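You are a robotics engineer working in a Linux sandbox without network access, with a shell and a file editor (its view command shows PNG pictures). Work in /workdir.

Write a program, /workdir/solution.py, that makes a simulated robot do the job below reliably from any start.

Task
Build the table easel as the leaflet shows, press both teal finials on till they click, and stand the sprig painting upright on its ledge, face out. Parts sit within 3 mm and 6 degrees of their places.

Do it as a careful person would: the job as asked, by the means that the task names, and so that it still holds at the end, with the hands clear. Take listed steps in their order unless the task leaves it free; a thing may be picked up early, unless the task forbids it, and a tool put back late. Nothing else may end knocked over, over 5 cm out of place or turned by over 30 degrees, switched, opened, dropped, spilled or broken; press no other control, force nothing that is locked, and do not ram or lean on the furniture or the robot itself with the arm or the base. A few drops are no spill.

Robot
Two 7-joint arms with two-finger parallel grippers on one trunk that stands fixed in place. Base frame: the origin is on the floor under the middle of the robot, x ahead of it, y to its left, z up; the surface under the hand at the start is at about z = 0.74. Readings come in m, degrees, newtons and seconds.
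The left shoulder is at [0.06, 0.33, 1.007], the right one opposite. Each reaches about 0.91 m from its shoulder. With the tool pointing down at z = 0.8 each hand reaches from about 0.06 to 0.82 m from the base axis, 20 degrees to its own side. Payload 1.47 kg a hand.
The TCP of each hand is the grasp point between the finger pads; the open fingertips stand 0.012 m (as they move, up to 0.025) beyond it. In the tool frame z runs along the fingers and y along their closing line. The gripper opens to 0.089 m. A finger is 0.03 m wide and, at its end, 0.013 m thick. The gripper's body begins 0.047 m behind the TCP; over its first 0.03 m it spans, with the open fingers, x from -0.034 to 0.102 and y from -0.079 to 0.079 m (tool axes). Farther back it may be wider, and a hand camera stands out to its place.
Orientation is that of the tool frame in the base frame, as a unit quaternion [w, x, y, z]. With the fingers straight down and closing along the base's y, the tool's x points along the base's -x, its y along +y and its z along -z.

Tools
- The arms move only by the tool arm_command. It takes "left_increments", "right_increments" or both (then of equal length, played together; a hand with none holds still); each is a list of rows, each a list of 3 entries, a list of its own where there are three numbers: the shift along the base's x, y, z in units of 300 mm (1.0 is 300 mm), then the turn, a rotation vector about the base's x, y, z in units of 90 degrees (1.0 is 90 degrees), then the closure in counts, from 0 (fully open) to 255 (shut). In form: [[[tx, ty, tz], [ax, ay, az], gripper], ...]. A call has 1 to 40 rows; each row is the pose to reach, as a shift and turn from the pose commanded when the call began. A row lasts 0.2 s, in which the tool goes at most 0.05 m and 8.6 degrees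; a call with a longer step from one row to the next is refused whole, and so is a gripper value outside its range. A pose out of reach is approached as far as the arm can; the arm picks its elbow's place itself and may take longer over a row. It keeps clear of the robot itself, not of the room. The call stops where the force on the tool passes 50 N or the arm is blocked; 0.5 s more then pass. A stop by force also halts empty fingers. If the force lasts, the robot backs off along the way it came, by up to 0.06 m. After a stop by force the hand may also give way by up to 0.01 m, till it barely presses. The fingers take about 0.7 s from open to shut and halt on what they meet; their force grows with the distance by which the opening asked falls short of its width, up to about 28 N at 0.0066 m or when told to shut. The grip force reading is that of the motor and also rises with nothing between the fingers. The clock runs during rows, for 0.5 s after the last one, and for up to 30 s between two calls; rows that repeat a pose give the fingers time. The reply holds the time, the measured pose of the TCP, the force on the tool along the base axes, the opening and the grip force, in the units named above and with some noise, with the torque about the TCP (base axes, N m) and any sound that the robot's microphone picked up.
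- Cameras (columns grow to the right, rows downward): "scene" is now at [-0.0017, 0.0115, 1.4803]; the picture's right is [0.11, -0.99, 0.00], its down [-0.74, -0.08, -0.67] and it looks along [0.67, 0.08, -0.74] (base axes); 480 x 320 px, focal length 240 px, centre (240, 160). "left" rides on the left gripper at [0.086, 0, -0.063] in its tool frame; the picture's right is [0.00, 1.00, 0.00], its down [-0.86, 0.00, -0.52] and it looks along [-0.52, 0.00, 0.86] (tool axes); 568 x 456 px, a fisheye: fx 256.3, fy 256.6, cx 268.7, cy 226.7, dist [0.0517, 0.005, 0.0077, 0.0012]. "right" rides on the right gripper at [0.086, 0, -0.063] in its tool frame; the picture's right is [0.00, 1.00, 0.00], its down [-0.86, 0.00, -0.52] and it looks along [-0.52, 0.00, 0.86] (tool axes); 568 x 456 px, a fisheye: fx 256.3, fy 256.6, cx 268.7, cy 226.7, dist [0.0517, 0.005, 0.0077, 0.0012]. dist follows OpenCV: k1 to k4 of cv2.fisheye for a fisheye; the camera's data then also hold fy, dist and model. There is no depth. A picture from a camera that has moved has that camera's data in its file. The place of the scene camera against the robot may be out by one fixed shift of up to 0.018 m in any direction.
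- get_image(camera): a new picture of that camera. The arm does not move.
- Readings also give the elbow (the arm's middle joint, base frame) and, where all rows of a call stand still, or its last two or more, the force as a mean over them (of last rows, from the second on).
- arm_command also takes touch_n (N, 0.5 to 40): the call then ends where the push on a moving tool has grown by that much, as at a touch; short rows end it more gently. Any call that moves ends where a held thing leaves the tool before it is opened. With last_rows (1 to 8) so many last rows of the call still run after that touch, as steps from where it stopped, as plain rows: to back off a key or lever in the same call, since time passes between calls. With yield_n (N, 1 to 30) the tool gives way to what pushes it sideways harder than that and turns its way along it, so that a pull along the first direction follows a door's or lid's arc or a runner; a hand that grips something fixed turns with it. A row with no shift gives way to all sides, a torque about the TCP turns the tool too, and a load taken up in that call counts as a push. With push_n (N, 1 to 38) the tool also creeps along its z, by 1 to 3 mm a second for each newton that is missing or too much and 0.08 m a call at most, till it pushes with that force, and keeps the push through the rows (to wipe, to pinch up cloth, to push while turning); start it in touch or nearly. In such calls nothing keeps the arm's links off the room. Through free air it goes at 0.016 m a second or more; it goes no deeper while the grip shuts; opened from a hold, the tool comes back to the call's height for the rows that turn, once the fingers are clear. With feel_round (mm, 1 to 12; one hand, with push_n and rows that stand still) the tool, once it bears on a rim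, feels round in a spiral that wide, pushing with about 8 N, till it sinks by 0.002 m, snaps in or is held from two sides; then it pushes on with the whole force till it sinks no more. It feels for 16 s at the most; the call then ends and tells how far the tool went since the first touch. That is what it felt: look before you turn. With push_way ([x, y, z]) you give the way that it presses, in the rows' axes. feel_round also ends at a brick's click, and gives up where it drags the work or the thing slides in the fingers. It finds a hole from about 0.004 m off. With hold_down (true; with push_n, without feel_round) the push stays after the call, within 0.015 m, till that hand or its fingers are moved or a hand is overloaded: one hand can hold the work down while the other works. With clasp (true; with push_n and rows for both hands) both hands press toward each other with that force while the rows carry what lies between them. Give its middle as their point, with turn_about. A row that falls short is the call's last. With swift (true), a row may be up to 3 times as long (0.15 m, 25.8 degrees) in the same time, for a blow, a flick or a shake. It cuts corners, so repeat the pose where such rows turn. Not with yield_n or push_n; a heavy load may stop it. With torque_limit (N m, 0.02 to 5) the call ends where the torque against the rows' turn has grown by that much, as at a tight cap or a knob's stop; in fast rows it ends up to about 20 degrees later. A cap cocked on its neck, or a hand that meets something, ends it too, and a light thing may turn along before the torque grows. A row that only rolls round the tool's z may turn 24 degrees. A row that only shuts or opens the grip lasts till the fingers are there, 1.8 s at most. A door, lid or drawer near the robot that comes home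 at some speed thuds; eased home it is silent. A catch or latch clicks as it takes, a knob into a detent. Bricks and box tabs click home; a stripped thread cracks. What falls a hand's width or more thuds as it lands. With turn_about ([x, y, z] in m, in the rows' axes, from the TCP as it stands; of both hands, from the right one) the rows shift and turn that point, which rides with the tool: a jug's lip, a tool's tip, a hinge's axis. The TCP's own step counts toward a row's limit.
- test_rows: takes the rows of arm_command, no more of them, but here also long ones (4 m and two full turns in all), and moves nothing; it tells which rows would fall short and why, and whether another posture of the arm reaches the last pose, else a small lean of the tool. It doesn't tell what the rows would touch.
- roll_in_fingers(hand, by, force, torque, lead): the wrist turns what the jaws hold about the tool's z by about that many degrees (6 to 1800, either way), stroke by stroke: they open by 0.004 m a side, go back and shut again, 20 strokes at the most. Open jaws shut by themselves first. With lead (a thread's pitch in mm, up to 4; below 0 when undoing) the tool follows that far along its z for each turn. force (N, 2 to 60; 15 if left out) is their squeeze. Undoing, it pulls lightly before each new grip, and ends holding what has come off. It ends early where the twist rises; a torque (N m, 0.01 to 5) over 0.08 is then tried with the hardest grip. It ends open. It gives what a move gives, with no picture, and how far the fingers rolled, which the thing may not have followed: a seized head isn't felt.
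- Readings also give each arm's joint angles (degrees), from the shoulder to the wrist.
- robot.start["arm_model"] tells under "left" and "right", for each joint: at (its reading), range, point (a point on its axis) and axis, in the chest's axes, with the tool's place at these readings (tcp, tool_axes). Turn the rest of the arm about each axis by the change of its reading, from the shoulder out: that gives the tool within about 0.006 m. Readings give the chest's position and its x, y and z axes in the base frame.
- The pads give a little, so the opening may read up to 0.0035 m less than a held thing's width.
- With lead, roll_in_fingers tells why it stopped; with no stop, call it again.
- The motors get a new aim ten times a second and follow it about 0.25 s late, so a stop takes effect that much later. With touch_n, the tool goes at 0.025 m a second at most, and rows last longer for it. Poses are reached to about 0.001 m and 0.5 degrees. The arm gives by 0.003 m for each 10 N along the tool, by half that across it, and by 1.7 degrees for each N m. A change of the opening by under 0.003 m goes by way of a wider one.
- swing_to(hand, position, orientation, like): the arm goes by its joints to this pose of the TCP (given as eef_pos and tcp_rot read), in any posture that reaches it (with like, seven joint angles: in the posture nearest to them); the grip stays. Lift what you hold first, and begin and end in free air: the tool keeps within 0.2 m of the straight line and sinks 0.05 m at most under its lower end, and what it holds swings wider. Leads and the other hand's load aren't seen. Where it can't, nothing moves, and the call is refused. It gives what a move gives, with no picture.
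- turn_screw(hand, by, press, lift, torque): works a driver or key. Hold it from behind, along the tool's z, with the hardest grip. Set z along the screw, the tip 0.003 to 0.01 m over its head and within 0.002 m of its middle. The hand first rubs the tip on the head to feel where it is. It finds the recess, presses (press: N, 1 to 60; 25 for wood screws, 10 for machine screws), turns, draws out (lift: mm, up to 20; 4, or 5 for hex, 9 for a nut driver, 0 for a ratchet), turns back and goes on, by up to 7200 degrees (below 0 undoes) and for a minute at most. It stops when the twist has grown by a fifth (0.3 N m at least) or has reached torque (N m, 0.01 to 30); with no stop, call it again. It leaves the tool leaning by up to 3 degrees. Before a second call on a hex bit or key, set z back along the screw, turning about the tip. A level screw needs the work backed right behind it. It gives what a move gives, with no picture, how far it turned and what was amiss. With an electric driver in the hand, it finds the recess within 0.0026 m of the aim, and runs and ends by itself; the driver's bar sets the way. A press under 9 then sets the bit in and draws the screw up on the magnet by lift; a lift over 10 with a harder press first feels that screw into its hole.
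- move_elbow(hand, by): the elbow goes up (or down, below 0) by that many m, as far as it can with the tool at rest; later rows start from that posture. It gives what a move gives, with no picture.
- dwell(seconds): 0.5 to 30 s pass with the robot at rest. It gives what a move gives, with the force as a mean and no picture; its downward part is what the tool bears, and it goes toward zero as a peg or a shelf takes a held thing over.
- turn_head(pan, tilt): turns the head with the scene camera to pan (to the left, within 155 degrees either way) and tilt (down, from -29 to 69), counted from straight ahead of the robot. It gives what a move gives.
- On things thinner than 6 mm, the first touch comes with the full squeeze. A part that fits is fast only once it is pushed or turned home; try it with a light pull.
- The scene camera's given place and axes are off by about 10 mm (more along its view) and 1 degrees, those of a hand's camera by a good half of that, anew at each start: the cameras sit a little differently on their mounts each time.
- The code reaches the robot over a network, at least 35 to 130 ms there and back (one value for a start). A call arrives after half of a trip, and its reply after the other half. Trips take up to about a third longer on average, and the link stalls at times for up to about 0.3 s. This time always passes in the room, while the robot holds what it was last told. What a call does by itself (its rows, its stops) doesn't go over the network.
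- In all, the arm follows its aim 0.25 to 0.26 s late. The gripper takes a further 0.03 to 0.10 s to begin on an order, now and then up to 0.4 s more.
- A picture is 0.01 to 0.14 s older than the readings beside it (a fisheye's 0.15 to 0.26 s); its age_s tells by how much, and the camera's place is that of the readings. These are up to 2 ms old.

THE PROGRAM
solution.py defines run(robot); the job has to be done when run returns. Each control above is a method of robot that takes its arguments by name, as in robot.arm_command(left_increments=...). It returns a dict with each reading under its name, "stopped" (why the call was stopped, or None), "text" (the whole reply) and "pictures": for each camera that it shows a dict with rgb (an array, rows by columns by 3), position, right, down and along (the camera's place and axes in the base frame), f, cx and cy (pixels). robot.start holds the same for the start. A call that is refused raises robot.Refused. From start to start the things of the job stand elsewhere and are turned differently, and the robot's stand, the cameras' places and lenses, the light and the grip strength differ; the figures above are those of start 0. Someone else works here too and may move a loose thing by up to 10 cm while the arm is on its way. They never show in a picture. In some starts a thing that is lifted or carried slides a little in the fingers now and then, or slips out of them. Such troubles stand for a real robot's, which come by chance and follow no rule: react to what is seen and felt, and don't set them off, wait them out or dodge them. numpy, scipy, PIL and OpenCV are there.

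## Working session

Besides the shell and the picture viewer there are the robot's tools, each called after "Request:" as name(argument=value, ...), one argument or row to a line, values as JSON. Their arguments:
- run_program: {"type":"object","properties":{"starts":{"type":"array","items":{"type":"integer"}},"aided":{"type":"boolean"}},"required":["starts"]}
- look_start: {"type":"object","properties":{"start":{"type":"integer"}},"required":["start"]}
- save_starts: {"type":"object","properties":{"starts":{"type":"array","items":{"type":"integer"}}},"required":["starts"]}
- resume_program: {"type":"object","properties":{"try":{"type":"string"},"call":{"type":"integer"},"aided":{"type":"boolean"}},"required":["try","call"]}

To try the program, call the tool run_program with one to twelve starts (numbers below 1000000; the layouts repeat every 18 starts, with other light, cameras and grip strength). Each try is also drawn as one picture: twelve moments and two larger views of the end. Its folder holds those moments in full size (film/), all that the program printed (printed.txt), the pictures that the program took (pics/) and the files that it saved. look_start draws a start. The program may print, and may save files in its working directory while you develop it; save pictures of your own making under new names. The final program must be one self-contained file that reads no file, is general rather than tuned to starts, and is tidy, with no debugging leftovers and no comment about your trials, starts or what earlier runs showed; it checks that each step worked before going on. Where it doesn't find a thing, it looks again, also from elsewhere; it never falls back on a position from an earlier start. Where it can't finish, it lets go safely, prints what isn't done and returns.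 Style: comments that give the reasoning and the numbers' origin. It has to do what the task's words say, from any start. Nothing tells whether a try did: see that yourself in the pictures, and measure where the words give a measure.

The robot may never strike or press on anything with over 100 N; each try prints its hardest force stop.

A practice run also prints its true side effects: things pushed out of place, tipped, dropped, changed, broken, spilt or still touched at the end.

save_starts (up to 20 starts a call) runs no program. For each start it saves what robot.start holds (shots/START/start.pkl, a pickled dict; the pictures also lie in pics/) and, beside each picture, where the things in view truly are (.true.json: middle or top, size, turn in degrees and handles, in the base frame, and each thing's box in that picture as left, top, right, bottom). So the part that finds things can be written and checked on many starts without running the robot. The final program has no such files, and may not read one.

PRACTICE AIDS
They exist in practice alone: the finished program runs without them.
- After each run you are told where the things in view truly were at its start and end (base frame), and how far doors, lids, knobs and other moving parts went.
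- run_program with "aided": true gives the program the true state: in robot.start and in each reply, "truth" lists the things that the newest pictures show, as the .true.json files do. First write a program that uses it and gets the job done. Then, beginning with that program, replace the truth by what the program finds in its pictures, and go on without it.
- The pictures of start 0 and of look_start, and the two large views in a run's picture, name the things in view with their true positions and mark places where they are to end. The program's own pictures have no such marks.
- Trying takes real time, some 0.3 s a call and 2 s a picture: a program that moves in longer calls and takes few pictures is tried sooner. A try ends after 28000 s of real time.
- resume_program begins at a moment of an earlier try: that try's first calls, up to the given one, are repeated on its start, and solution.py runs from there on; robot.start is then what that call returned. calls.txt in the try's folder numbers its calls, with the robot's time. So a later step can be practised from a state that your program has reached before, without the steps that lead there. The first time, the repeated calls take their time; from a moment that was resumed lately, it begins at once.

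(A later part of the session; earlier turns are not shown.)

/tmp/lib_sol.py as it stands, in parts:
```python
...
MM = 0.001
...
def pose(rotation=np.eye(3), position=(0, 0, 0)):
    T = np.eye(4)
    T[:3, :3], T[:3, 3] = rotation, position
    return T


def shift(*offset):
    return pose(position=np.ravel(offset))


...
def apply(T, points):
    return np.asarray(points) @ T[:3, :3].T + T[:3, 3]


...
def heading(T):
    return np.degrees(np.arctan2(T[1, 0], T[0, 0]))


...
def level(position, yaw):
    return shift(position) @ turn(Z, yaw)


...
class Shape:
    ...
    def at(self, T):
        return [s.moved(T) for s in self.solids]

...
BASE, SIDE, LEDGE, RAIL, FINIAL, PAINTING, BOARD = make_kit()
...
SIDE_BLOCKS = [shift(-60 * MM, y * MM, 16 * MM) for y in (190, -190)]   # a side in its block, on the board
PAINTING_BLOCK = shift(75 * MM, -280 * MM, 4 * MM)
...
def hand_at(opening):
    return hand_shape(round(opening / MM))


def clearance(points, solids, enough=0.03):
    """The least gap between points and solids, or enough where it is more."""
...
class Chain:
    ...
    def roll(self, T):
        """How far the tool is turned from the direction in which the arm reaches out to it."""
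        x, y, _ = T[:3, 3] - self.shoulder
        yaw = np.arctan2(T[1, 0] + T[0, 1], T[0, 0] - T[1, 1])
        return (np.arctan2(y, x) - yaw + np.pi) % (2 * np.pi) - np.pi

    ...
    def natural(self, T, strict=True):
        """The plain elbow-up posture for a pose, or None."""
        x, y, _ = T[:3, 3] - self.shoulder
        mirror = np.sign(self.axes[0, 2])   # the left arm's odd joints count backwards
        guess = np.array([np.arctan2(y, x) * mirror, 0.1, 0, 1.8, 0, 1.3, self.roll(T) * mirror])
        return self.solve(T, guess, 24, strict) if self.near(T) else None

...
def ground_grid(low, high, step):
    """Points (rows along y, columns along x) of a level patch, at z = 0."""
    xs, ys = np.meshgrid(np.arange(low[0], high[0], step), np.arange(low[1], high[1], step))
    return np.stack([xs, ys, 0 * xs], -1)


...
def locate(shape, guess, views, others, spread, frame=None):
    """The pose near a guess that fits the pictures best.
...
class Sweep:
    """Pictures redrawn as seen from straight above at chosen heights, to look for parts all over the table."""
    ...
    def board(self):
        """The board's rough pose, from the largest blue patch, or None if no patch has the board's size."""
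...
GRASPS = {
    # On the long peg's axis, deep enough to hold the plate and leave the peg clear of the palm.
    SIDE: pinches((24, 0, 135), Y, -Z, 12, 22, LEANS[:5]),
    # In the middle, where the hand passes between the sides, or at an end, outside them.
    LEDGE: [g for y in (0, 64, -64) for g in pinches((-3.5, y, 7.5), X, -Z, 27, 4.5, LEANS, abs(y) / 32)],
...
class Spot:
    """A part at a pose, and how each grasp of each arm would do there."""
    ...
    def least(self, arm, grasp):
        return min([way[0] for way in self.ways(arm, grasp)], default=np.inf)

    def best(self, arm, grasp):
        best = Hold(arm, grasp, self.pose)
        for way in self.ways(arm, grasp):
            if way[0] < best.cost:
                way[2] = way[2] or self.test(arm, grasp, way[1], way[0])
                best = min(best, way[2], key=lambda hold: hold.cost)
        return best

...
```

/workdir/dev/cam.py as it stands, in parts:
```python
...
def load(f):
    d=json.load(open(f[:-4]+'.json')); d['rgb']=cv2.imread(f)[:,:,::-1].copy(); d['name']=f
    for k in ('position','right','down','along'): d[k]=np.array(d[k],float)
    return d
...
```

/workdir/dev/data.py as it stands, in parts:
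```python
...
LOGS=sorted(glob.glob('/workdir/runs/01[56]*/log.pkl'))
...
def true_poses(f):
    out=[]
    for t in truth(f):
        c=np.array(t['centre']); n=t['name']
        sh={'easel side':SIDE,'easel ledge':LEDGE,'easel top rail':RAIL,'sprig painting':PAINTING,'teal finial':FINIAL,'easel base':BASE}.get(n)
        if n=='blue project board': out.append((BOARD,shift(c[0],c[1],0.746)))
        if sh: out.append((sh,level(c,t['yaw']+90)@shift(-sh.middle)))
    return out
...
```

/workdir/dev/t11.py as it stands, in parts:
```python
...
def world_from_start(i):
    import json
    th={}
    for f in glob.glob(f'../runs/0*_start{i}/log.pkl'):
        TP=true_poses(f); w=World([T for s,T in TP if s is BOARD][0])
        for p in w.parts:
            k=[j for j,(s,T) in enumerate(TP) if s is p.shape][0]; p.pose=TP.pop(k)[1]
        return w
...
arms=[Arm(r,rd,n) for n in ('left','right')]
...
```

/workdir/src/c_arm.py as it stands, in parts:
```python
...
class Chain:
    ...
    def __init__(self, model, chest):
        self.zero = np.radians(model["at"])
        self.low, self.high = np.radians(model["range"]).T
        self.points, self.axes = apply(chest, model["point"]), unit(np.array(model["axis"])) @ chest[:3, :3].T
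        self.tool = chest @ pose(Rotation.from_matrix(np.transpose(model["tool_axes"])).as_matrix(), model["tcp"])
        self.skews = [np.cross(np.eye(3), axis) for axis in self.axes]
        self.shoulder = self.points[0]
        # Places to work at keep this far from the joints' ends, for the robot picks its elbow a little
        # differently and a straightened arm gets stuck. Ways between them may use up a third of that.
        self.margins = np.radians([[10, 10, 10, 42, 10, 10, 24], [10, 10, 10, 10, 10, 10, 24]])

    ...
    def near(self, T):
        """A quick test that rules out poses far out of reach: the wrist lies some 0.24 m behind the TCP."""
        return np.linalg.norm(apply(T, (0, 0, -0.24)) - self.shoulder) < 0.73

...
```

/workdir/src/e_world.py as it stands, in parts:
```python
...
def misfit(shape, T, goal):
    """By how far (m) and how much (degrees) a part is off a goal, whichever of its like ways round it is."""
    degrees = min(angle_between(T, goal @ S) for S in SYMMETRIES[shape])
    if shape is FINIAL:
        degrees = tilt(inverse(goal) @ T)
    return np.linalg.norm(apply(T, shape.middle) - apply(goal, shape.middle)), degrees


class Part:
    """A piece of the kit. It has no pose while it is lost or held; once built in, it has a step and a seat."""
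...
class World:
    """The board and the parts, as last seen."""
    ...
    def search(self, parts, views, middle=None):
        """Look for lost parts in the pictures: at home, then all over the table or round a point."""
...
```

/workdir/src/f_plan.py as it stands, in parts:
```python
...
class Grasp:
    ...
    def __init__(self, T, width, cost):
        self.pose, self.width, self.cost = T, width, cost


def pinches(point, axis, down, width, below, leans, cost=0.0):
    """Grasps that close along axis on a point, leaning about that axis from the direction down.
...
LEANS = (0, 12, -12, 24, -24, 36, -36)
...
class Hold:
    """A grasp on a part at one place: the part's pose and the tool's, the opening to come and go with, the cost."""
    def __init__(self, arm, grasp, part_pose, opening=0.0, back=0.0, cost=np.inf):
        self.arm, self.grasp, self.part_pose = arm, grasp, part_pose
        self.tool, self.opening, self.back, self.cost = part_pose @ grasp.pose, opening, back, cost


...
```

```bash
cd /workdir; cat src/e_world.py src/f_plan.py
```

```text
# ---------------------------------------------------------------- what is where

def resting(shape, rotation):
    """A part turned by rotation, with its middle over the origin and its lowest point at z = 0."""
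    T = rotation @ shift(-shape.middle)
    return shift(0, 0, -apply(T, shape.corners)[:, 2].min()) @ T


# The ways in which a part can lie on a level surface, as turns from upright; the odd angles are
# those of the faces of its convex hull.
RESTS = {shape: [resting(shape, turn(axis, angle)) for axis, angle in turns] for shape, turns in {
    BASE: [(Y, 0)],
    SIDE: [(X, 90), (X, -90)],
    LEDGE: [(Y, 0), (Y, -90), (Y, 90), (Y, 155.8)],
    RAIL: [(Y, 0), (Y, 90)],
    FINIAL: [(Y, 0), (Y, 79.5), (Y, 180)],
    PAINTING: [(Y, 0), (Y, 90)]}.items()}

# Turns that leave a part looking and working the same.
SYMMETRIES = {shape: [np.eye(4)] for shape in RESTS}
SYMMETRIES[FINIAL] = [turn(Z, angle) for angle in range(0, 360, 15)]
SYMMETRIES[RAIL] += [shift(RAIL.middle) @ turn(axis, 180) @ shift(-RAIL.middle) for axis in (X, Y, Z)]

# What redness() gives for each part's colour under any of the lights; it tells the ledge from the rail.
TINTS = {BASE: (0.12, 0.42), SIDE: (0.14, 0.42), LEDGE: (0.32, 0.7), RAIL: (0.06, 0.25),
         FINIAL: (-0.9, -0.1), PAINTING: (0.02, 0.35)}

FOUND = 0.52   # a part that is there has a support of 0.6 to 0.9, a chance match less than 0.45


def misfit(shape, T, goal):
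    """By how far (m) and how much (degrees) a part is off a goal, whichever of its like ways round it is."""
    degrees = min(angle_between(T, goal @ S) for S in SYMMETRIES[shape])
    if shape is FINIAL:
        degrees = tilt(inverse(goal) @ T)
    return np.linalg.norm(apply(T, shape.middle) - apply(goal, shape.middle)), degrees


class Part:
    """A piece of the kit. It has no pose while it is lost or held; once built in, it has a step and a seat."""

    def __init__(self, shape):
        self.shape, self.name = shape, shape.name
        self.pose = self.last = None
        self.step = self.seat = None   # the seat is its pose on the base

    def lose(self):
        self.last = self.last if self.pose is None else self.pose
        self.pose = self.step = self.seat = None


class World:
    """The board and the parts, as last seen."""

    def __init__(self, board):
        self.parts = [Part(shape) for shape in (BASE, SIDE, SIDE, PAINTING, RAIL, LEDGE, FINIAL, FINIAL)]
        self.base, self.board = self.parts[0], board
        for part, T in zip(self.parts, [shift(-60 * MM, 0, 18 * MM), *SIDE_BLOCKS, PAINTING_BLOCK]):
            part.home = T

    def slabs(self):
        return [TABLE_SLAB.moved(self.board), BOARD_SLAB.moved(self.board)]

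    def solids(self, *but):
        """All that stands on the table and the board, but the given parts."""
        return BOARD.at(self.board) + [solid for part in self.parts if part.pose is not None and part not in but
                                       for solid in part.shape.at(part.pose)]

    def ground(self, points):
        """The points, let down onto the table, the board or the base."""
        points = np.array(points, float)
        points[..., 2] = self.board[2, 3] - 6 * MM
        for T, half in ((self.board, (0.16, 0.39)), (self.base.pose, (0.06, 0.08))):
            if T is not None:
                points[(np.abs(apply(inverse(T), points)[..., :2]) < half).all(-1), 2] = T[2, 3]
        return points

    def built(self):
        return [part for part in self.parts if part.seat is not None]

    def put(self, part, T):
        """Note a pose; what is built on the base moves with it."""
        part.pose = T
        if part is self.base:
            for other in self.built():
                other.pose = T @ other.seat

    def follow(self, part, views, spread=(6, 6, 0.3, 0.2, 0.2, 5)):
        """Measure a part anew near where it was, or the whole easel for the base. False if it is not there."""
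        members = self.built() if part is self.base else []
        shape = part.shape.joined([(other.shape, other.seat) for other in members])
        fit = locate(shape, part.pose, views, self.solids(part, *members), spread)
        if fit.support < FOUND:
            return False
        self.put(part, fit.pose)
        return True

    def watch(self, view, *but):
        """Give up for lost the loose parts that a picture should show well and doesn't: someone moved them."""
        for part in self.parts[1:]:
            if part.pose is not None and part.seat is None and part not in but and distance(view.pose, part.pose) < 0.33:
                fit = locate(part.shape, part.pose, [view], self.solids(part), (0.7, 0.7, 0.3, 0.2, 0.2, 0.5))
                whole = len(part.shape.outline(apply(inverse(part.pose), view.eye))[0])
                if fit.count > 0.7 * whole and fit.support < 0.35:
                    part.lose()

    def judge(self, part, guess, views, spread):
        """Fit a part near a guess; the support is marked down for a wrong colour or a place that is taken."""
        others = self.solids(part)
        fit = locate(part.shape, guess, views, others, spread)
        low, high = TINTS[part.shape]
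        tint = redness(part.shape, fit.pose, views, others)
        fit.support -= 3 * max(low - tint, tint - high, 0)
        sunk = np.min([solid.gap(apply(fit.pose, part.shape.skin)) for solid in others + self.slabs()], axis=0)
        if (sunk < -3 * MM).mean() > 0.15 or fit.count < 30:
            fit.support = 0
        return fit

    def settled(self, shape, T):
        """The pose made exactly level and set on the ground, if it is within measuring error of that."""
        for rest in RESTS[shape]:
            up = (T @ inverse(rest))[:3, 2]
            if shape is FINIAL:   # round: only the slope of its axis counts, and its y is taken level
                axis = T[:3, 2]
                if abs(tilt(T) - tilt(rest)) > 9:
                    continue
                flat = level(apply(T, shape.middle), np.degrees(np.arctan2(axis[1], axis[0])))
            elif up[2] > np.cos(np.radians(2.5)):
                flat = level(apply(T, shape.middle), heading(T @ inverse(rest)))
            else:
                continue
            flat[:3, 3] = self.ground(flat[:3, 3])
            if abs(apply(flat @ rest, shape.middle)[2] - apply(T, shape.middle)[2]) < 2.5 * MM:
                return flat @ rest
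        return T

    def guesses(self, shape, sweep):
        """Likely poses of a part anywhere in a sweep, the best first."""
        if shape is FINIAL:
            upright, lying, head_down = RESTS[FINIAL]
            ways = [upright, head_down] + [turn(Z, yaw) @ lying for yaw in range(0, 360, 45)]
            return [shift(spot) @ way for spot in sweep.teal_spots(3) for way in ways]
        scored = sorted((hit for rest in RESTS[shape] for hit in sweep.by_edges(shape, rest, 3)), key=lambda hit: -hit[0])
        poses = [T for _, T in scored[:6]]
        if shape is LEDGE:   # from above, it hardly shows on which side the lip is
            poses += [shift(apply(T, shape.middle)) @ turn(Z, 180) @ shift(-apply(T, shape.middle)) @ T for T in poses]
        return poses

    def search(self, parts, views, middle=None):
        """Look for lost parts in the pictures: at home, then all over the table or round a point."""
        centre, half = (self.board[:2, 3] - (0.05, 0), (0.26, 0.56)) if middle is None else (middle[:2], 0.2)
        sweep = Sweep(views, self.ground(ground_grid(centre - half, centre + half, Sweep.STEP)))
        for part in parts:
            best = Fit(None)
            if hasattr(part, "home"):
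                best = self.judge(part, self.board @ part.home, views, (4, 4, 0.7, 0.3, 0.3, 2))
            if best.support < FOUND + 0.05:
                spread = (4, 4, 2, 3, 3, 15 if part.shape is FINIAL else 3)
                best = max([best] + [self.judge(part, T, views, spread) for T in self.guesses(part.shape, sweep)],
                           key=lambda fit: fit.support)
            if best.support > FOUND:
                self.put(part, self.settled(part.shape, best.pose))


# ---------------------------------------------------------------- grasps and ways

class Grasp:
    """The tool's pose in a part's frame, the width that it holds, and a cost for a less sure hold."""

    def __init__(self, T, width, cost):
        self.pose, self.width, self.cost = T, width, cost


def pinches(point, axis, down, width, below, leans, cost=0.0):
    """Grasps that close along axis on a point, leaning about that axis from the direction down.

    The pads' lowest corner comes to lie below the point by below; a leaning pad takes the point
    toward that corner. Sizes in mm; a pad is 30 wide.
    """
    grasps = []
    for lean in leans:
        aside, angle = 8 * np.clip(lean / 30, -1, 1), np.radians(abs(lean))
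        depth = (below - (15 - abs(aside)) * np.sin(angle)) / np.cos(angle)
        T = shift(np.array(point) * MM) @ turn(axis, lean) @ pose(np.transpose([np.cross(axis, down), axis, down]))
        T = T @ shift(aside * MM, 0, depth * MM - tip_reach(width * MM))
        grasps += [Grasp(T @ turn(Z, half), width * MM, cost + abs(lean) / 60) for half in (0, 180)]
    return grasps


LEANS = (0, 12, -12, 24, -24, 36, -36)
GRASPS = {
    # On the long peg's axis, deep enough to hold the plate and leave the peg clear of the palm.
    SIDE: pinches((24, 0, 135), Y, -Z, 12, 22, LEANS[:5]),
    # In the middle, where the hand passes between the sides, or at an end, outside them.
    LEDGE: [g for y in (0, 64, -64) for g in pinches((-3.5, y, 7.5), X, -Z, 27, 4.5, LEANS, abs(y) / 32)],
    RAIL: [g for y in (0, 24, -24, 48, -48) for g in pinches((0, y, 7.5), X, -Z, 24, 4.5, LEANS, abs(y) / 30)],
    FINIAL: (pinches((0, 0, 15.5), Y, -Z, 23, 10, LEANS) + pinches((0, 0, 15.5), Y, X, 23, 8, (36, 48, 60, -36, -48, -60), 1)
             + pinches((0, 0, 15.5), Y, Z, 23, 4.5, (0, 24, -24), 1)),
    # By the top edge only, so that the rear finger stays under the rail.
    PAINTING: pinches((0, 0, 95), X, -Z, 12, 11, LEANS[:3])}


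class Hold:
    """A grasp on a part at one place: the part's pose and the tool's, the opening to come and go with, the cost."""

    def __init__(self, arm, grasp, part_pose, opening=0.0, back=0.0, cost=np.inf):
        self.arm, self.grasp, self.part_pose = arm, grasp, part_pose
        self.tool, self.opening, self.back, self.cost = part_pose @ grasp.pose, opening, back, cost


class Spot:
    """A part at a pose, and how each grasp of each arm would do there."""
    STEEPEST = 62   # degrees of lean beyond which the wrist comes too near the table

    def __init__(self, world, part, T, rise=0.03):
        self.shape, self.pose, self.rise, self.known = part.shape, T, rise, {}
        self.solids, self.slabs = world.solids(part), world.slabs()

    def ways(self, arm, grasp):
        """The like ways round to take a grasp, cheapest first: the tool upright and the wrist mid-range."""
        if (arm, grasp) not in self.known:
            ways = []
            for S in SYMMETRIES[self.shape]:
                tool = self.pose @ S @ grasp.pose
                lean = 180 - tilt(tool)
                if lean < self.STEEPEST:
                    ways.append([lean / 25 + (arm.chain.roll(tool) / 2.6) ** 4, self.pose @ S, None])
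            self.known[arm, grasp] = sorted(ways, key=lambda way: way[0])
        return self.known[arm, grasp]

    def least(self, arm, grasp):
        return min([way[0] for way in self.ways(arm, grasp)], default=np.inf)

    def best(self, arm, grasp):
        best = Hold(arm, grasp, self.pose)
        for way in self.ways(arm, grasp):
            if way[0] < best.cost:
                way[2] = way[2] or self.test(arm, grasp, way[1], way[0])
                best = min(best, way[2], key=lambda hold: hold.cost)
        return best

    def test(self, arm, grasp, T, cost):
        """The hold with its cost, which is endless if the hand has no room or the arm no reach."""
        hold = Hold(arm, grasp, T)
        tool = hold.tool
        hold.back = tip_reach(grasp.width) - apply(inverse(grasp.pose), self.shape.corners)[:, 2].min() + 0.025
        if not arm.chain.near(tool) or clearance(apply(tool, hand_at(grasp.width).corners), self.slabs) < 2 * MM:
            return hold
        costs = {}
        for opening, narrowness in ((grasp.width + 0.018, 0), (grasp.width + 0.008, 0.5)):
            skin = hand_at(opening).skin
            room = 0.01 if clearance(apply(tool, skin), self.shape.at(T), 0.01) > 2 * MM else 0
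            for back in np.arange(0, hold.back, 0.02):
                if room > 2.5 * MM:
                    room = min(room, clearance(apply(tool @ shift(0, 0, -back), skin), self.solids, 0.01))
            if room > 2.5 * MM:
                costs[opening] = narrowness + 2.5 * (1 - room / 0.01)
        if not costs:
            return hold
        hold.opening = min(costs, key=costs.get)
        q = arm.chain.natural(tool)
        for above in (tool @ shift(0, 0, -hold.back), shift(0, 0, self.rise) @ tool):
            if q is None or clearance(arm.chain.wrist(q), self.solids, 0.08) < 0.065:
                return hold
            q = arm.chain.solve(above, q)
        if q is not None:
            stretch = max(0.0, np.radians(70) - q[3])   # a nearly straight arm is less exact
            hold.cost = cost + costs[hold.opening] + 1.5 * stretch
        return hold


def transfer(arms, start, end):
    """The cheapest pair of holds, with one arm and one grasp, at two spots; None if there is none."""
    best, lowest = None, np.inf
    options = [(grasp.cost + start.least(arm, grasp) + end.least(arm, grasp), arm, grasp)
               for arm in arms for grasp in GRASPS[start.shape]]
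    for least, arm, grasp in sorted(options, key=lambda option: option[0]):
        if least >= lowest:
            break
        take = start.best(arm, grasp)
        if take.cost < np.inf:
            give = end.best(arm, grasp)
            if grasp.cost + take.cost + give.cost < lowest:
                best, lowest = (take, give), grasp.cost + take.cost + give.cost
    return best


def route(world, arm, goal, load=None, lowest=0.0):
    """Poses by which the tool, with a load (points in its frame), gets to a goal clear of everything.

    It rises, crosses and sinks; the lowest crossing wins, since a part that slips then falls least.
    """
    margin = 0.02   # also covers a part that slides in the fingers on the way
    points = hand_at(arm.opening).skin if load is None else np.vstack([hand_at(arm.opening).skin, load])
    solids, start, chain = world.solids() + world.slabs(), arm.aim, arm.chain

    def room(T):
        return clearance(apply(T, points), solids, margin)

    def clear(poses, need):
        q = chain.natural(poses[0], strict=False)
        for T in along(poses, 0.012, 6):
            q = None if q is None or room(T) < need else chain.solve(T, q, strict=False)
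            if q is None or clearance(chain.wrist(q), solids, 0.08) < 0.06:
                return False
        return True

    @functools.lru_cache(maxsize=None)
    def raised(which, height):
        T = (start, goal)[which]
        above = chain.within_reach(shift(0, 0, max(0.0, height - T[2, 3])) @ T) if height > T[2, 3] else T
        if above is not None and room(above) >= margin and clear([T, above], min(2.5 * MM, room(T) - 0.7 * MM)):
            return above
        return None

    floor = max(min(start[2, 3], goal[2, 3]), lowest)
    detours = [(0.0, 0.0)] + [(x, y) for x in (-0.2, -0.1, 0, 0.1) for y in (-0.14, 0, 0.14) if x or y]
    options = itertools.product(np.arange(floor, max(floor, 1.1) + 0.01, 0.02), detours)
    for height, detour in sorted(options, key=lambda option: option[0] + 0.35 * np.hypot(*option[1])):
        A, B = raised(0, height), raised(1, height)
        if A is not None and B is not None:
            middle = chain.halfway(A, B)
            middle[:2, 3] += detour
            if room(middle) >= margin and clear([A, middle, B], margin):
                return [A, middle, B, goal]
    raise Trouble(f"the {arm.name} arm has no clear way")
```

```bash
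cd /workdir; cat dev/data.py dev/z_collect.py dev/t11.py dev/t12.py dev/t9.py dev/mont.py; cat dev/z_t1.py
```

```text
import sys,pickle,glob,time,os
sys.path.insert(0,'/workdir')
import numpy as np
np.set_printoptions(precision=2,suppress=True,linewidth=170)
src=''.join(open(f).read() for f in sorted(glob.glob('/workdir/src/*.py')))
open('/tmp/lib_sol.py','w').write(src); sys.path.insert(0,'/tmp')
from lib_sol import *
LOGS=sorted(glob.glob('/workdir/runs/01[56]*/log.pkl'))
def views(f,cam,tag=None,mount=None):
    return [View(e['pic'],e['tool'],e['opening'] or FULL_OPENING,mount) for e in pickle.load(open(f,'rb')) if e['cam']==cam and tag in (None,e['tag'])]
def truth(f):
    out={}
    for e in pickle.load(open(f,'rb')):
        for t in e['truth'] or []:
            out[(t['name'],round(t['centre'][0],2),round(t['centre'][1],2))]=t
    return list(out.values())
def true_poses(f):
    out=[]
    for t in truth(f):
        c=np.array(t['centre']); n=t['name']
        sh={'easel side':SIDE,'easel ledge':LEDGE,'easel top rail':RAIL,'sprig painting':PAINTING,'teal finial':FINIAL,'easel base':BASE}.get(n)
        if n=='blue project board': out.append((BOARD,shift(c[0],c[1],0.746)))
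        if sh: out.append((sh,level(c,t['yaw']+90)@shift(-sh.middle)))
    return out
def draw(view,items,scale=3,box=None,gamma=0.75):
    im=(255*(np.clip(view.rgb,0,255)/255)**gamma).astype(np.uint8)
    im=cv2.resize(im,None,fx=scale,fy=scale,interpolation=cv2.INTER_CUBIC); allp=[]
    for sh,T in items:
        for v,p,t in visible_edges(sh,T,[view],[s for o,P in items if P is not T for s in o.at(P)]):
            uv=(view.project(apply(T,p))+0.5)*scale-0.5; allp.append(uv)
            for u in uv: cv2.circle(im,tuple(int(x) for x in np.rint(u*16)),12,(0,255,0),-1,cv2.LINE_AA,4)
    if box=='auto' and allp:
        a=allp[0]; l=np.maximum(a.min(0)-15*scale,0).astype(int); h=(a.max(0)+15*scale).astype(int); im=im[l[1]:h[1],l[0]:h[0]]
    elif box is not None and box!='auto': im=im[box[1]*scale:box[3]*scale,box[0]*scale:box[2]*scale]
    return im
def sheet(f,ims,width=1500):
    rows=[[]]
    for im in ims:
        if sum(i.shape[1]+4 for i in rows[-1])+im.shape[1]>width and rows[-1]: rows.append([])
        rows[-1].append(im)
    R=[]
    for r in rows:
        h=max(i.shape[0] for i in r); R.append(np.hstack([np.pad(i,((0,h-i.shape[0]+4),(0,4),(0,0))) for i in r]))
    w=max(r.shape[1] for r in R)
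    cv2.imwrite(f,np.vstack([np.pad(r,((0,0),(0,w-r.shape[1]),(0,0))) for r in R])[:,:,::-1])
def run(robot):
    import pickle
    readings=dict(robot.start)
    arms=[Arm(robot,readings,n) for n in ('left','right')]
    log=[]
    def keep(a,tag):
        r=robot.get_image(camera=a.name if a else 'scene'); readings.update(r)
        log.append(dict(tag=tag,cam=a.name if a else 'scene',pic=r['pictures'][a.name if a else 'scene'],tool=a.tool if a else None,opening=a.opening if a else None,truth=r.get('truth'),q=a.joints if a else None))
    for a in arms:
        up=a.aim.copy(); up[2,3]=1.1; up[0,3]=min(up[0,3],0.4)
        roll=-np.degrees(a.joints[6])*np.sign(a.chain.forward(a.joints)[2][6][2])
        a.travel(up,up@turn(Z,-roll/2),up@turn(Z,-roll)); a.travel(a.rest); a.swing(a.rest)
    readings.update(robot.turn_head(pan=4,tilt=52)); keep(None,'scene')
    base=[t for t in readings['truth'] if t['name']=='easel side']
    bx,by=np.mean([t['centre'] for t in base],0)[:2]+[0.06,0]
    for a in arms:
        s=a.sign
        def P(x,y,z,yaw,tx=0,ty=0): return level((bx+x,by+s*y,z),0)@turn(X,s*tx)@turn(Y,ty)@turn(Z,s*yaw)@FINGERS_DOWN
        for T in (P(-0.07,0.33,1.0,0),P(-0.07,0.24,1.0,80),P(-0.1,0.26,1.0,-80,15),P(-0.1,0.14,1.0,-140,0,-5),P(-0.08,0.04,1.0,-70,0,-20),P(-0.07,0.06,1.0,0,-20,0)):
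            if a.chain.natural(T) is None: print('unreachable',T[:3,3]); continue
            a.move(T) and print(readings['text'][:900]); keep(a,'high')
        a.travel(P(-0.06,0,1.0,0))
        for T in (P(-0.06,0,0.86,0),P(-0.06,0,0.84,-90),P(-0.06,0,0.84,45,0,-20)):
            a.travel(T); keep(a,'low')
        for k in range(3):
            try:
                a.travel(P(-0.06,0,1.02,0),a.rest); break
            except Trouble: print(readings['text'][:1500]); a.travel(shift(-0.03,0,0)@a.aim)
    pickle.dump(log,open('log.pkl','wb'))
from data import *
class R: pass
def world_from_start(i):
    import json
    th={}
    for f in glob.glob(f'../runs/0*_start{i}/log.pkl'):
        TP=true_poses(f); w=World([T for s,T in TP if s is BOARD][0])
        for p in w.parts:
            k=[j for j,(s,T) in enumerate(TP) if s is p.shape][0]; p.pose=TP.pop(k)[1]
        return w
LEAN=shift(-31.0*MM,0,34*MM)
STEPS=[(SIDE,shift(0,.042,0)),(SIDE,shift(0,-.042,0)),(LEDGE,shift(np.array(TOE_PEG)*MM)),(RAIL,shift(np.array(TOP_PEG)*MM)),(FINIAL,shift(.024,.042,.162)),(FINIAL,shift(.024,-.042,.162)),(PAINTING,LEAN)]
r=R(); r.start=pickle.load(open('../shots/0/start.pkl','rb')); rd=dict(r.start)
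arms=[Arm(r,rd,n) for n in ('left','right')]
for i in range(18):
    w=world_from_start(i)
    if w is None: continue
    line=f'{i}:'; t0=time.time()
    for sh,rel in STEPS:
        goal=w.base.pose@rel
        p=min([p for p in w.parts if p.shape is sh and p.seat is None],key=lambda p:distance(p.pose,goal))
        t=transfer(arms,Spot(w,p,p.pose),Spot(w,p,goal,0.045))
        if t: line+=f' {sh.name} {t[0].arm.name[0]} {t[0].cost:.1f}/{t[1].cost:.1f} lean{180-tilt(t[0].tool):.0f} |'
        else: line+=f' {sh.name} NONE |'
        p.pose=goal; p.seat=rel
    print(line,f'{time.time()-t0:.1f}s',flush=True)
exec(open('t11.py').read().split('for i in range(18)')[0])
w=world_from_start(4); p=[p for p in w.parts if p.shape is LEDGE][0]
sp=Spot(w,p,p.pose); a=arms[0]
for g in GRASPS[LEDGE][:2]:
    T=p.pose@g.pose; print(T[:3,3]*1000,a.chain.roll(T),sp.least(a,g),sp.best(a,g).cost,a.chain.natural(T),clearance(apply(T,hand_at(g.width).corners),sp.slabs))
from data import *
M=pickle.load(open('mounts.pkl','rb'))
def resting(shape,T):
    T=T@shift(-shape.middle); return shift(0,0,-apply(T,shape.corners)[:,2].min())@T
for f in LOGS:
    TP=true_poses(f)
    V=views(f,'left','high',M[f,'left'])[1:2]+views(f,'right','high',M[f,'right'])[1:2]
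    B=[T for s,T in TP if s is BOARD][0]
    g=ground_grid((-0.3,-0.52),(0.2,0.52),Sweep.STEP); g[...,2]=np.where((abs(g[...,0])<0.16)&(abs(g[...,1])<0.39),0,-0.006); g=g+B[:3,3]
    sw=Sweep(V,g); line=f.split('/')[-2]
    for sh in (LEDGE,RAIL,BASE):
        t=time.time(); c=sw.by_edges(sh,resting(sh,np.eye(4)),4); T=[T for s,T in TP if s is sh][0]
        line+=f' | {sh.name} '+' '.join(f'{s:.2f}'+('*' if np.linalg.norm(apply(P,sh.middle)-apply(T,sh.middle))<0.008 else '')+('r' if angle_between(P,T)>90 and sh is LEDGE and i==0 else '') for i,(s,P) in enumerate(c))+f' {time.time()-t:.1f}s'
    sp=sw.teal_spots(5)
    print(line,'| teal',[round(min(np.linalg.norm((p-T[:3,3])[:2]) for s,T in TP if s is FINIAL)*1000) for p in sp],flush=True)
import sys
from PIL import Image, ImageDraw
# usage: mont.py out cols scale rot files...
out,cols,sc,rot=sys.argv[1],int(sys.argv[2]),float(sys.argv[3]),int(sys.argv[4])
ims=[]
for f in sys.argv[5:]:
    crop=None
    if ':' in f: f,c=f.split(':'); crop=tuple(map(int,c.split(',')))
    im=Image.open(f).convert('RGB')
    if crop: im=im.crop(crop)
    if rot: im=im.rotate(rot)
    im=im.resize((int(im.width*sc),int(im.height*sc)),Image.LANCZOS)
    ImageDraw.Draw(im).text((3,3),f.split('/')[-1],fill=(255,255,0))
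    ims.append(im)
w=max(i.width for i in ims);h=max(i.height for i in ims)
M=Image.new('RGB',(w*cols,h*((len(ims)+cols-1)//cols)))
for i,im in enumerate(ims): M.paste(im,((i%cols)*w,(i//cols)*h))
M.save(out)
def run(robot):
    import pickle
    np.set_printoptions(precision=2,suppress=True,linewidth=170)
    readings=dict(robot.start)
    arms=[Arm(robot,readings,n) for n in ('left','right')]
    for a in arms:
        up=a.aim.copy(); up[2,3]=1.1; up[0,3]=min(up[0,3],0.4)
        roll=-np.degrees(a.joints[6])*np.sign(a.chain.forward(a.joints)[2][6][2])
        a.travel(up,up@turn(Z,-roll/2),up@turn(Z,-roll)); a.travel(a.rest); a.swing(a.rest)
    a=arms[0]; s=1; bx,by=0.542,0.0
    def P(x,y,z,yaw,tx=0,ty=0): return level((bx+x,by+s*y,z),0)@turn(X,s*tx)@turn(Y,ty)@turn(Z,s*yaw)@FINGERS_DOWN
    def flow(u,v):
        g=[cv2.cvtColor(w.rgb.astype(np.uint8),cv2.COLOR_RGB2GRAY) for w in (u,v)]
        p=cv2.goodFeaturesToTrack(g[0],200,0.02,8,mask=cv2.erode(u.open_view,np.ones((25,25),np.uint8)))
        q,_,_=cv2.calcOpticalFlowPyrLK(g[0],g[1],p,None)
        return np.median((q-p)[:,0],0), np.median(np.linalg.norm((q-p)[:,0],axis=1)).round(2)
    for T in (P(-0.07,0.33,1.0,0),P(-0.07,0.24,1.0,80),P(-0.1,0.26,1.0,-80,15),P(-0.1,0.14,1.0,-140,0,-5),P(-0.08,0.04,1.0,-70,0,-20),P(-0.06,0,1.0,0),P(-0.06,0,0.86,0)):
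        a.travel(T); T0=a.tool; c0=readings['clock']
        v1=a.look(); c1=readings['clock']; age=readings['pictures']['left']['age_s']
        a.note(robot.dwell(seconds=0.5)); v2=a.look()
        a.note(robot.dwell(seconds=2)); v3=a.look()
        print('dt',round(c1-c0,2),age,'tool',[( (v3.tool[:3,3]-t[:3,3])*1000,rotation_between(t,v3.tool)) for t in (T0,v1.tool,v2.tool)])
        print('   flow',flow(v1,v3),flow(v2,v3),'cam in tool',(inverse(v3.tool)@v3.stated)[:3,3]*1000, v3.focal,v3.centre,v3.dist)
```

View /workdir/start0/pics/000_scene.png

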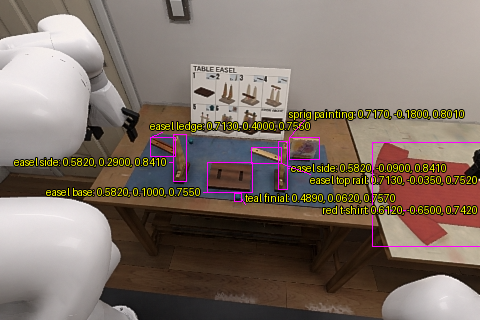

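```bash
cd /workdir/dev; cat > t12.py <<'E'
exec(open('t11.py').read().split('for i in range(18)')[0])
w=world_from_start(4); p=[p for p in w.parts if p.shape is LEDGE][0]
sp=Spot(w,p,p.pose); a=arms[0]
print(np.degrees(a.chain.low),np.degrees(a.chain.high))
print(p.pose, w.board)
for g in GRASPS[LEDGE][:2]:
    T=p.pose@g.pose; print(T[:3,3]*1000,a.chain.roll(T),sp.least(a,g),sp.best(a,g).cost,a.chain.natural(T),clearance(apply(T,hand_at(g.width).corners),sp.slabs))
    c=a.chain
    x,y,_=T[:3,3]-c.shoulder; m=np.sign(c.axes[0,2])
    q=np.array([np.arctan2(y,x)*m,0.1,0,1.8,0,1.3,c.roll(T)*m])
    import lib_sol
    old=c.margins.copy(); c.margins=old*0
    print('nomargin',None if c.natural(T) is None else np.degrees(c.natural(T)))
    c.margins=old
E
python t12.py; python - <<'E'
import pickle,json,glob
import numpy as np
for i in range(18):
    fs=glob.glob(f'/workdir/shots/{i}/pics/*scene*.true.json')
    t=json.load(open(fs[0]))
    th=t if isinstance(t,list) else t.get('things',t)
    print(i,[(x['name'].replace('easel ',''),[round(v,3) for v in x['centre'][:3]],round(x.get('yaw',0))) for x in th if x['name'] in('easel ledge','easel top rail','teal finial','easel base')])
E
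```

```text
[-175. -116. -175.   -3. -175.  -95. -175.] [175. 118. 175. 181. 175. 178. 175.]
[[-1.   -0.02  0.    0.31]
 [ 0.02 -1.    0.    0.27]
 [ 0.    0.    1.    0.74]
 [ 0.    0.    0.    1.  ]] [[ 1.    0.    0.    0.49]
 [ 0.    1.    0.   -0.05]
 [ 0.    0.    1.    0.75]
 [ 0.    0.    0.    1.  ]]
[312.  273.  767.7] 1.3658877110860992 0.07616695590328221 inf None -0.0034999999999999476
nomargin [ 12.72 -13.18  -0.01 171.58  -0.01  21.61 -78.27]
[312.  273.  767.7] -1.7757049425036937 0.2175653963117067 inf None -0.0034999999999999476
nomargin [ 12.73 -13.18   0.   171.59  -0.01  21.61 101.75]
0 [('ledge', [0.713, 0.4, 0.756], 65), ('top rail', [0.713, -0.035, 0.752], 69), ('teal finial', [0.758, 0.296, 0.757], -90), ('teal finial', [0.489, 0.062, 0.757], -92), ('base', [0.582, 0.1, 0.755], -90)]
1 [('ledge', [0.68, 0.302, 0.756], 34), ('top rail', [0.7, 0.168, 0.752], -94), ('teal finial', [0.471, 0.228, 0.757], 158), ('teal finial', [0.724, -0.005, 0.757], -130), ('base', [0.532, 0.1, 0.755], -90)]
2 [('ledge', [0.568, 0.464, 0.756], 46), ('top rail', [0.62, -0.012, 0.752], 171), ('teal finial', [0.553, 0.277, 0.757], 41), ('teal finial', [0.545, -0.136, 0.757], 40), ('base', [0.482, 0.15, 0.755], -90)]
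3 [('ledge', [0.537, 0.32, 0.756], 30), ('top rail', [0.731, 0.261, 0.752], -86), ('teal finial', [0.519, 0.062, 0.757], 120), ('teal finial', [0.744, -0.318, 0.757], 93), ('base', [0.532, -0.05, 0.755], -90)]
4 [('ledge', [0.312, 0.273, 0.75], 89), ('top rail', [0.628, 0.192, 0.752], 97), ('teal finial', [0.497, 0.212, 0.757], -106), ('teal finial', [0.352, -0.385, 0.757], 23), ('base', [0.432, -0.05, 0.755], -90)]
5 [('ledge', [0.458, 0.278, 0.756], 26), ('top rail', [0.671, -0.051, 0.752], 36), ('teal finial', [0.735, 0.24, 0.757], 11), ('teal finial', [0.63, -0.213, 0.757], 28)]
6 [('ledge', [0.65, 0.185, 0.756], 98), ('top rail', [0.348, 0.164, 0.746], 87), ('teal finial', [0.349, 0.35, 0.751], 33), ('teal finial', [0.579, -0.055, 0.757], -24), ('base', [0.482, 0.1, 0.755], -90)]
7 [('ledge', [0.569, 0.517, 0.756], -164), ('top rail', [0.5, 0.011, 0.752], 178), ('teal finial', [0.669, 0.239, 0.757], -104), ('teal finial', [0.393, 0.011, 0.751], 122), ('base', [0.532, 0.15, 0.755], -90)]
8 [('ledge', [0.445, 0.393, 0.756], -17), ('top rail', [0.411, -0.02, 0.752], -168), ('teal finial', [0.318, 0.104, 0.751], 18), ('teal finial', [0.431, -0.176, 0.757], 168), ('base', [0.432, 0.1, 0.755], -90)]
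9 [('ledge', [0.481, 0.373, 0.756], -117), ('top rail', [0.668, -0.033, 0.752], 107), ('teal finial', [0.353, 0.07, 0.751], -127), ('teal finial', [0.613, -0.158, 0.757], 126), ('base', [0.482, 0.0, 0.755], -90)]
10 [('ledge', [0.703, 0.274, 0.756], -120), ('top rail', [0.669, 0.023, 0.752], 98), ('teal finial', [0.442, 0.084, 0.757], -63), ('teal finial', [0.527, -0.254, 0.757], 178), ('base', [0.532, 0.05, 0.755], -90)]
11 [('ledge', [0.57, 0.445, 0.756], -23), ('top rail', [0.586, 0.154, 0.752], -102), ('teal finial', [0.41, 0.338, 0.757], -46), ('teal finial', [0.548, -0.096, 0.757], 132), ('base', [0.432, 0.1, 0.755], -90)]
12 [('ledge', [0.671, 0.363, 0.756], 90), ('top rail', [0.618, -0.012, 0.752], 75), ('teal finial', [0.54, 0.363, 0.757], 145), ('teal finial', [0.37, -0.277, 0.751], -127), ('base', [0.482, 0.05, 0.755], -90)]
13 [('ledge', [0.587, 0.325, 0.756], -65), ('top rail', [0.535, -0.186, 0.752], 110), ('teal finial', [0.466, 0.405, 0.757], 45), ('teal finial', [0.578, 0.089, 0.757], -10), ('base', [0.482, 0.1, 0.755], -90)]
14 [('ledge', [0.726, 0.285, 0.756], -9), ('top rail', [0.748, 0.137, 0.752], 77), ('teal finial', [0.612, 0.23, 0.757], -22), ('teal finial', [0.45, -0.3, 0.751], -33)]
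15 [('ledge', [0.643, 0.441, 0.756], 118), ('top rail', [0.598, 0.042, 0.752], 89), ('teal finial', [0.602, 0.32, 0.757], 96), ('teal finial', [0.417, 0.026, 0.757], 68), ('base', [0.482, 0.15, 0.755], -90)]
16 [('ledge', [0.591, 0.35, 0.756], -45), ('top rail', [0.678, 0.032, 0.752], 74), ('teal finial', [0.473, 0.347, 0.757], 107), ('teal finial', [0.476, -0.116, 0.757], -62), ('base', [0.532, 0.0, 0.755], -90)]
17 [('ledge', [0.623, 0.445, 0.756], 117), ('top rail', [0.72, 0.148, 0.752], 104), ('teal finial', [0.418, 0.201, 0.751], 124), ('teal finial', [0.589, -0.107, 0.757], 2), ('base', [0.532, 0.15, 0.755], -90)]
```

```bash
cd /workdir; python - <<'E'
import re
def sub(f,a,b,n=1):
    s=open(f).read(); assert a in s,(f,a); open(f,'w').write(s.replace(a,b,n))
sub('src/c_arm.py',"[10, 10, 10, 10, 10, 10, 24]])","[10, 10, 10, 6, 10, 10, 24]])")
f='src/f_plan.py'
sub(f,'''    LEDGE: [g for y in (0, 64, -64) for g in pinches((-3.5, y, 7.5), X, -Z, 27, 4.5, LEANS, abs(y) / 32)],
    RAIL: [g for y in (0, 24, -24, 48, -48) for g in pinches((0, y, 7.5), X, -Z, 24, 4.5, LEANS, abs(y) / 30)],
    FINIAL: (pinches((0, 0, 15.5), Y, -Z, 23, 10, LEANS) +''','''    LEDGE: [g for y in (0, 64, -64) for below, cost in DEPTHS
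            for g in pinches((-3.5, y, 7.5), X, -Z, 27, below, LEANS, cost + abs(y) / 32)],
    RAIL: [g for y in (0, 24, -24, 48, -48) for below, cost in DEPTHS
           for g in pinches((0, y, 7.5), X, -Z, 24, below, LEANS, cost + abs(y) / 30)],
    FINIAL: (pinches((0, 0, 15.5), Y, -Z, 23, 10, LEANS) + pinches((0, 0, 15.5), Y, -Z, 23, 7.5, LEANS, 1) +''')
sub(f,'''GRASPS = {
''','''DEPTHS = ((5, 0), (0, 3))   # tips 2.5 mm over the ground, or, less sure, high enough to stand over the board's edge
GRASPS = {
''')
sub(f,'''        if not arm.chain.near(tool) or clearance(apply(tool, hand_at(grasp.width).corners), self.slabs) < 2 * MM:
            return hold
''','''        if not arm.chain.near(tool) or clearance(apply(tool, hand_at(grasp.width).corners), self.slabs) < 1.2 * MM:
            return hold
''')
sub(f,'''            for back in np.arange(0, hold.back, 0.02):
                if room > 2.5 * MM:
                    room = min(room, clearance(apply(tool @ shift(0, 0, -back), skin), self.solids, 0.01))
            if room > 2.5 * MM:
''','''            for T in ([tool @ shift(0, 0, -back) for back in np.arange(0, hold.back, 0.02)]
                      + [shift(0, 0, self.rise * share) @ tool for share in (0.5, 1)]):
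                if room > 2.5 * MM:
                    room = min(room, clearance(apply(T, skin), self.solids, 0.01))
            if room > 2.5 * MM and clearance(apply(tool, hand_at(opening).corners), self.slabs) > 1.2 * MM:
''')
sub(f,'''        hold = Hold(arm, grasp, T)
        tool = hold.tool
''','''        hold = Hold(arm, grasp, T)
        tool = hold.tool
''')
sub(f,'''            room = 0.01 if clearance(apply(tool, skin), self.shape.at(T), 0.01) > 2 * MM else 0
            for T in (''','''            room = 0.01 if clearance(apply(tool, skin), self.shape.at(T), 0.01) > 2 * MM else 0
            for P in (''')
sub(f,"room = min(room, clearance(apply(T, skin), self.solids, 0.01))","room = min(room, clearance(apply(P, skin), self.solids, 0.01))")
f='src/e_world.py'
sub(f,'''    def __init__(self, shape):
        self.shape, self.name = shape, shape.name
''','''    def __init__(self, shape, home=None):
        self.shape, self.name, self.home = shape, shape.name, home   # home: where on the board it is kept
''')
sub(f,'''        self.parts = [Part(shape) for shape in (BASE, SIDE, SIDE, PAINTING, RAIL, LEDGE, FINIAL, FINIAL)]
        self.base, self.board = self.parts[0], board
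        for part, T in zip(self.parts, [shift(-60 * MM, 0, 18 * MM), *SIDE_BLOCKS, PAINTING_BLOCK]):
            part.home = T
''','''        self.base, self.board = Part(BASE, shift(-60 * MM, 0, 18 * MM)), board
        self.parts = [self.base, *(Part(SIDE, T) for T in SIDE_BLOCKS), Part(PAINTING, PAINTING_BLOCK),
                      Part(RAIL), Part(LEDGE), Part(FINIAL), Part(FINIAL)]
''')
sub(f,'if hasattr(part, "home"):','if part.home is not None:')
E
cd dev; python t11.py
cat > t13.py <<'E'
from data import *
M=pickle.load(open('mounts.pkl','rb'))
for f in LOGS[:int(sys.argv[2])][int(sys.argv[1]):]:
    TP=true_poses(f); B=[T for s,T in TP if s is BOARD][0]; t0=time.time()
    sc=views(f,'scene')
    sw=Sweep(sc,ground_grid((0.15,-0.75),(1.0,0.75),Sweep.STEP)+0.746*Z)
    rough=sw.board(); line=f.split('/')[-2]+f' rough {None if rough is None else ((rough[:3,3]-B[:3,3])*1000).round()} {heading(rough):.1f}'
    V=views(f,'left','high',M[f,'left'])+views(f,'right','high',M[f,'right'])
    fit=locate(BOARD,rough,V,[],(20,20,0.7,0.1,0.1,2))
    line+=f' board {fit.support:.2f} {((fit.pose[:3,3]-B[:3,3])*1000).round(1)} {heading(fit.pose):.2f} t={time.time()-t0:.1f}'
    w=World(level(fit.pose[:3,3],heading(fit.pose))); w.search(w.parts,V)
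    for p in w.parts:
        if p.pose is None: line+=f' | {p.name} LOST'; continue
        d,a=min(misfit(p.shape,p.pose,T) for s,T in TP if s is p.shape)
        line+=f' | {p.name[:3]} {d*1000:.1f} {a:.1f}'
    print(line,f't={time.time()-t0:.1f}',flush=True)
E
(python t13.py 0 7 > /tmp/a.txt 2>&1 &  python t13.py 7 14 > /tmp/b.txt 2>&1; wait); cat /tmp/a.txt /tmp/b.txt
```

```text
0: side l 0.0/0.0 lean0 | side r 0.0/0.4 lean0 | ledge l 0.0/1.7 lean0 | rail r 0.6/0.9 lean12 | finial l 0.7/0.4 lean0 | finial l 0.4/0.4 lean0 | painting r 0.3/1.6 lean0 | 5.0s
1: side l 0.0/0.0 lean0 | side r 0.0/0.0 lean0 | ledge l 0.0/1.7 lean0 | rail l 0.8/0.0 lean0 | finial l 0.0/0.4 lean0 | finial l 1.7/0.9 lean12 | painting r 0.1/1.4 lean0 | 10.3s
2: side l 0.0/0.0 lean0 | side l 0.0/0.0 lean0 | ledge l 0.0/1.7 lean0 | rail l 0.0/0.2 lean0 | finial l 0.0/0.4 lean0 | finial l 0.8/0.4 lean0 | painting r 0.0/1.4 lean0 | 8.8s
3: side l 0.0/0.0 lean0 | side r 0.0/0.0 lean0 | ledge l 0.0/1.7 lean0 | rail l 0.1/0.0 lean0 | finial r 1.6/0.4 lean0 | finial r 0.4/0.4 lean0 | painting r 0.1/1.4 lean0 | 9.4s
4: side l 0.0/0.0 lean0 | side r 0.0/0.0 lean0 | ledge NONE | rail l 0.0/0.0 lean0 | finial l 0.0/0.4 lean0 | finial r 0.0/0.4 lean0 | painting r 0.1/1.4 lean0 | 3.1s
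5: side l 0.0/0.0 lean0 | side r 0.0/0.0 lean0 | ledge l 0.0/1.7 lean0 | rail r 0.0/0.0 lean0 | finial r 1.7/0.4 lean0 | finial l 0.1/0.4 lean0 | painting r 0.1/1.4 lean0 | 6.9s
6: side l 0.0/0.0 lean0 | side r 0.0/0.0 lean0 | ledge l 1.1/1.7 lean0 | rail r 1.5/0.0 lean0 | finial l 0.0/0.4 lean0 | finial l 0.0/0.4 lean0 | painting r 0.1/1.4 lean0 | 5.1s
7: side l 0.0/0.0 lean0 | side l 0.0/0.0 lean0 | ledge l 0.0/1.9 lean0 | rail l 0.0/0.2 lean0 | finial l 0.0/0.4 lean0 | finial l 0.0/0.4 lean0 | painting r 0.1/1.5 lean0 | 3.6s
9: side l 0.0/0.0 lean0 | side r 0.0/0.0 lean0 | ledge l 0.5/1.7 lean0 | rail l 0.8/0.5 lean12 | finial r 0.0/0.4 lean0 | finial r 0.0/0.4 lean0 | painting r 0.1/1.4 lean0 | 3.6s
11: side l 0.0/0.0 lean0 | side r 0.0/0.0 lean0 | ledge l 0.0/1.7 lean0 | rail l 0.1/0.0 lean0 | finial l 0.1/0.4 lean0 | finial r 0.5/0.9 lean12 | painting r 0.1/1.4 lean0 | 11.0s
12: side l 0.0/0.0 lean0 | side r 0.0/0.0 lean0 | ledge l 0.1/1.7 lean0 | rail r 0.0/0.0 lean0 | finial l 0.0/0.4 lean0 | finial r 0.0/0.1 lean0 | painting r 0.1/1.4 lean0 | 2.8s
13: side l 0.0/0.0 lean0 | side r 0.0/0.0 lean0 | ledge l 0.0/1.7 lean0 | rail r 0.2/0.5 lean0 | finial l 0.5/0.9 lean12 | finial l 0.0/0.4 lean0 | painting r 0.1/1.4 lean0 | 9.3s
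14: side l 0.0/0.0 lean0 | side r 0.0/0.0 lean0 | ledge l 0.0/1.7 lean0 | rail l 1.0/0.2 lean0 | finial l 2.0/0.4 lean0 | finial r 0.0/0.4 lean0 | painting r 0.1/1.4 lean0 | 8.5s
15: side l 0.0/0.0 lean0 | side l 0.0/0.0 lean0 | ledge l 0.3/1.7 lean0 | rail r 0.0/0.4 lean0 | finial l 0.0/0.4 lean0 | finial l 0.0/0.4 lean0 | painting r 0.0/1.4 lean0 | 2.9s
015_start1 rough [ 0. -2.  0.] -0.5 board 0.59 [ 0.2  0.5 -1.4] -0.03 t=6.6 | bas 1.5 0.1 | sid 3.5 0.7 | sid 1.1 0.5 | pai 0.4 0.5 | rai 4.6 1.9 | led 8.3 179.7 | fin 3.6 0.4 | fin 1.4 180.0 t=50.2
015_start12 rough [ -2. -23.   0.] 0.0 board 0.72 [ 0.2  0.1 -1.4] 0.06 t=22.9 | bas 1.5 0.1 | sid 1.3 0.3 | sid 0.3 0.2 | pai 1.3 0.5 | rai 1.5 0.3 | led 1.0 0.2 | fin 1.1 0.0 | fin 1.0 0.0 t=65.9
Traceback (most recent call last):
  File "/workdir/dev/t13.py", line 7, in <module>
    rough=sw.board(); line=f.split('/')[-2]+f' rough {None if rough is None else ((rough[:3,3]-B[:3,3])*1000).round()} {heading(rough):.1f}'
                                                                                                                        ~~~~~~~^^^^^^^
  File "/tmp/lib_sol.py", line 71, in heading
    return np.degrees(np.arctan2(T[1, 0], T[0, 0]))
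                                 ~^^^^^^
TypeError: 'NoneType' object is not subscriptable
016_start15 rough [-1. -9.  0.] -0.4 board 0.74 [ 0.  -0.  -1.4] -0.01 t=7.3 | bas 1.5 0.1 | sid 0.9 0.3 | sid 0.3 0.2 | pai 1.1 0.4 | rai 1.2 3.7 | led 1.7 3.0 | fin 1.0 0.0 | fin 1.0 0.0 t=49.5
016_start2 rough [ 4. -9.  0.] 0.0 board 0.73 [ 0.2 -0.3 -1.2] -0.05 t=22.2 | bas 1.2 0.1 | sid 0.6 0.7 | sid 0.6 0.4 | pai 1.3 0.3 | rai 1.3 0.3 | led 0.8 0.1 | fin 0.7 0.0 | fin 1.2 180.0 t=64.7
016_start3 rough [48.  5.  0.] 1.5 board 0.72 [ 0.2  0.1 -0.8] 0.02 t=4.8 | bas 0.9 0.0 | sid 0.6 0.2 | sid 1.0 0.1 | pai 1.8 0.4 | rai 1.2 0.1 | led 0.9 0.4 | fin 0.3 0.0 | fin 0.5 0.0 t=50.3
016_start4 rough [ 3. -1.  0.] 0.0 board 0.73 [ 0.3 -0.1 -1.1] 0.03 t=4.6 | bas 1.1 0.1 | sid 1.0 0.8 | sid 0.8 0.1 | pai 1.8 0.4 | rai 1.1 0.8 | led 6.2 179.8 | fin 0.6 0.0 | fin 0.6 0.0 t=39.6
016_start5 rough [-6. 12.  0.] -0.8 board 0.73 [ 0.3  0.2 -0.6] 0.00 t=4.9 | bas 0.7 0.1 | sid 0.9 0.5 | sid 0.2 0.3 | pai 0.9 0.4 | rai 0.7 0.4 | led 0.3 0.1 | fin 0.6 0.0 | fin 0.3 0.0 t=45.8
016_start6 rough [ 2. -7.  0.] 0.0 board 0.74 [ 0.1 -0.1 -1. ] 0.02 t=6.2 | bas 1.1 0.0 | sid 0.8 0.2 | sid 0.5 0.5 | pai 1.0 0.5 | rai 1.1 0.3 | led 0.7 0.2 | fin 0.7 0.0 | fin 0.7 0.0 t=49.4
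016_start9 rough [5. 0. 0.] 0.0 board 0.75 [ 0.3 -0.1 -0.6] -0.01 t=4.7 | bas 0.7 0.1 | sid 0.5 0.7 | sid 0.1 0.1 | pai 0.6 0.4 | rai 0.7 0.3 | led 0.2 0.2 | fin 0.3 0.0 | fin 0.2 0.0 t=41.5
```

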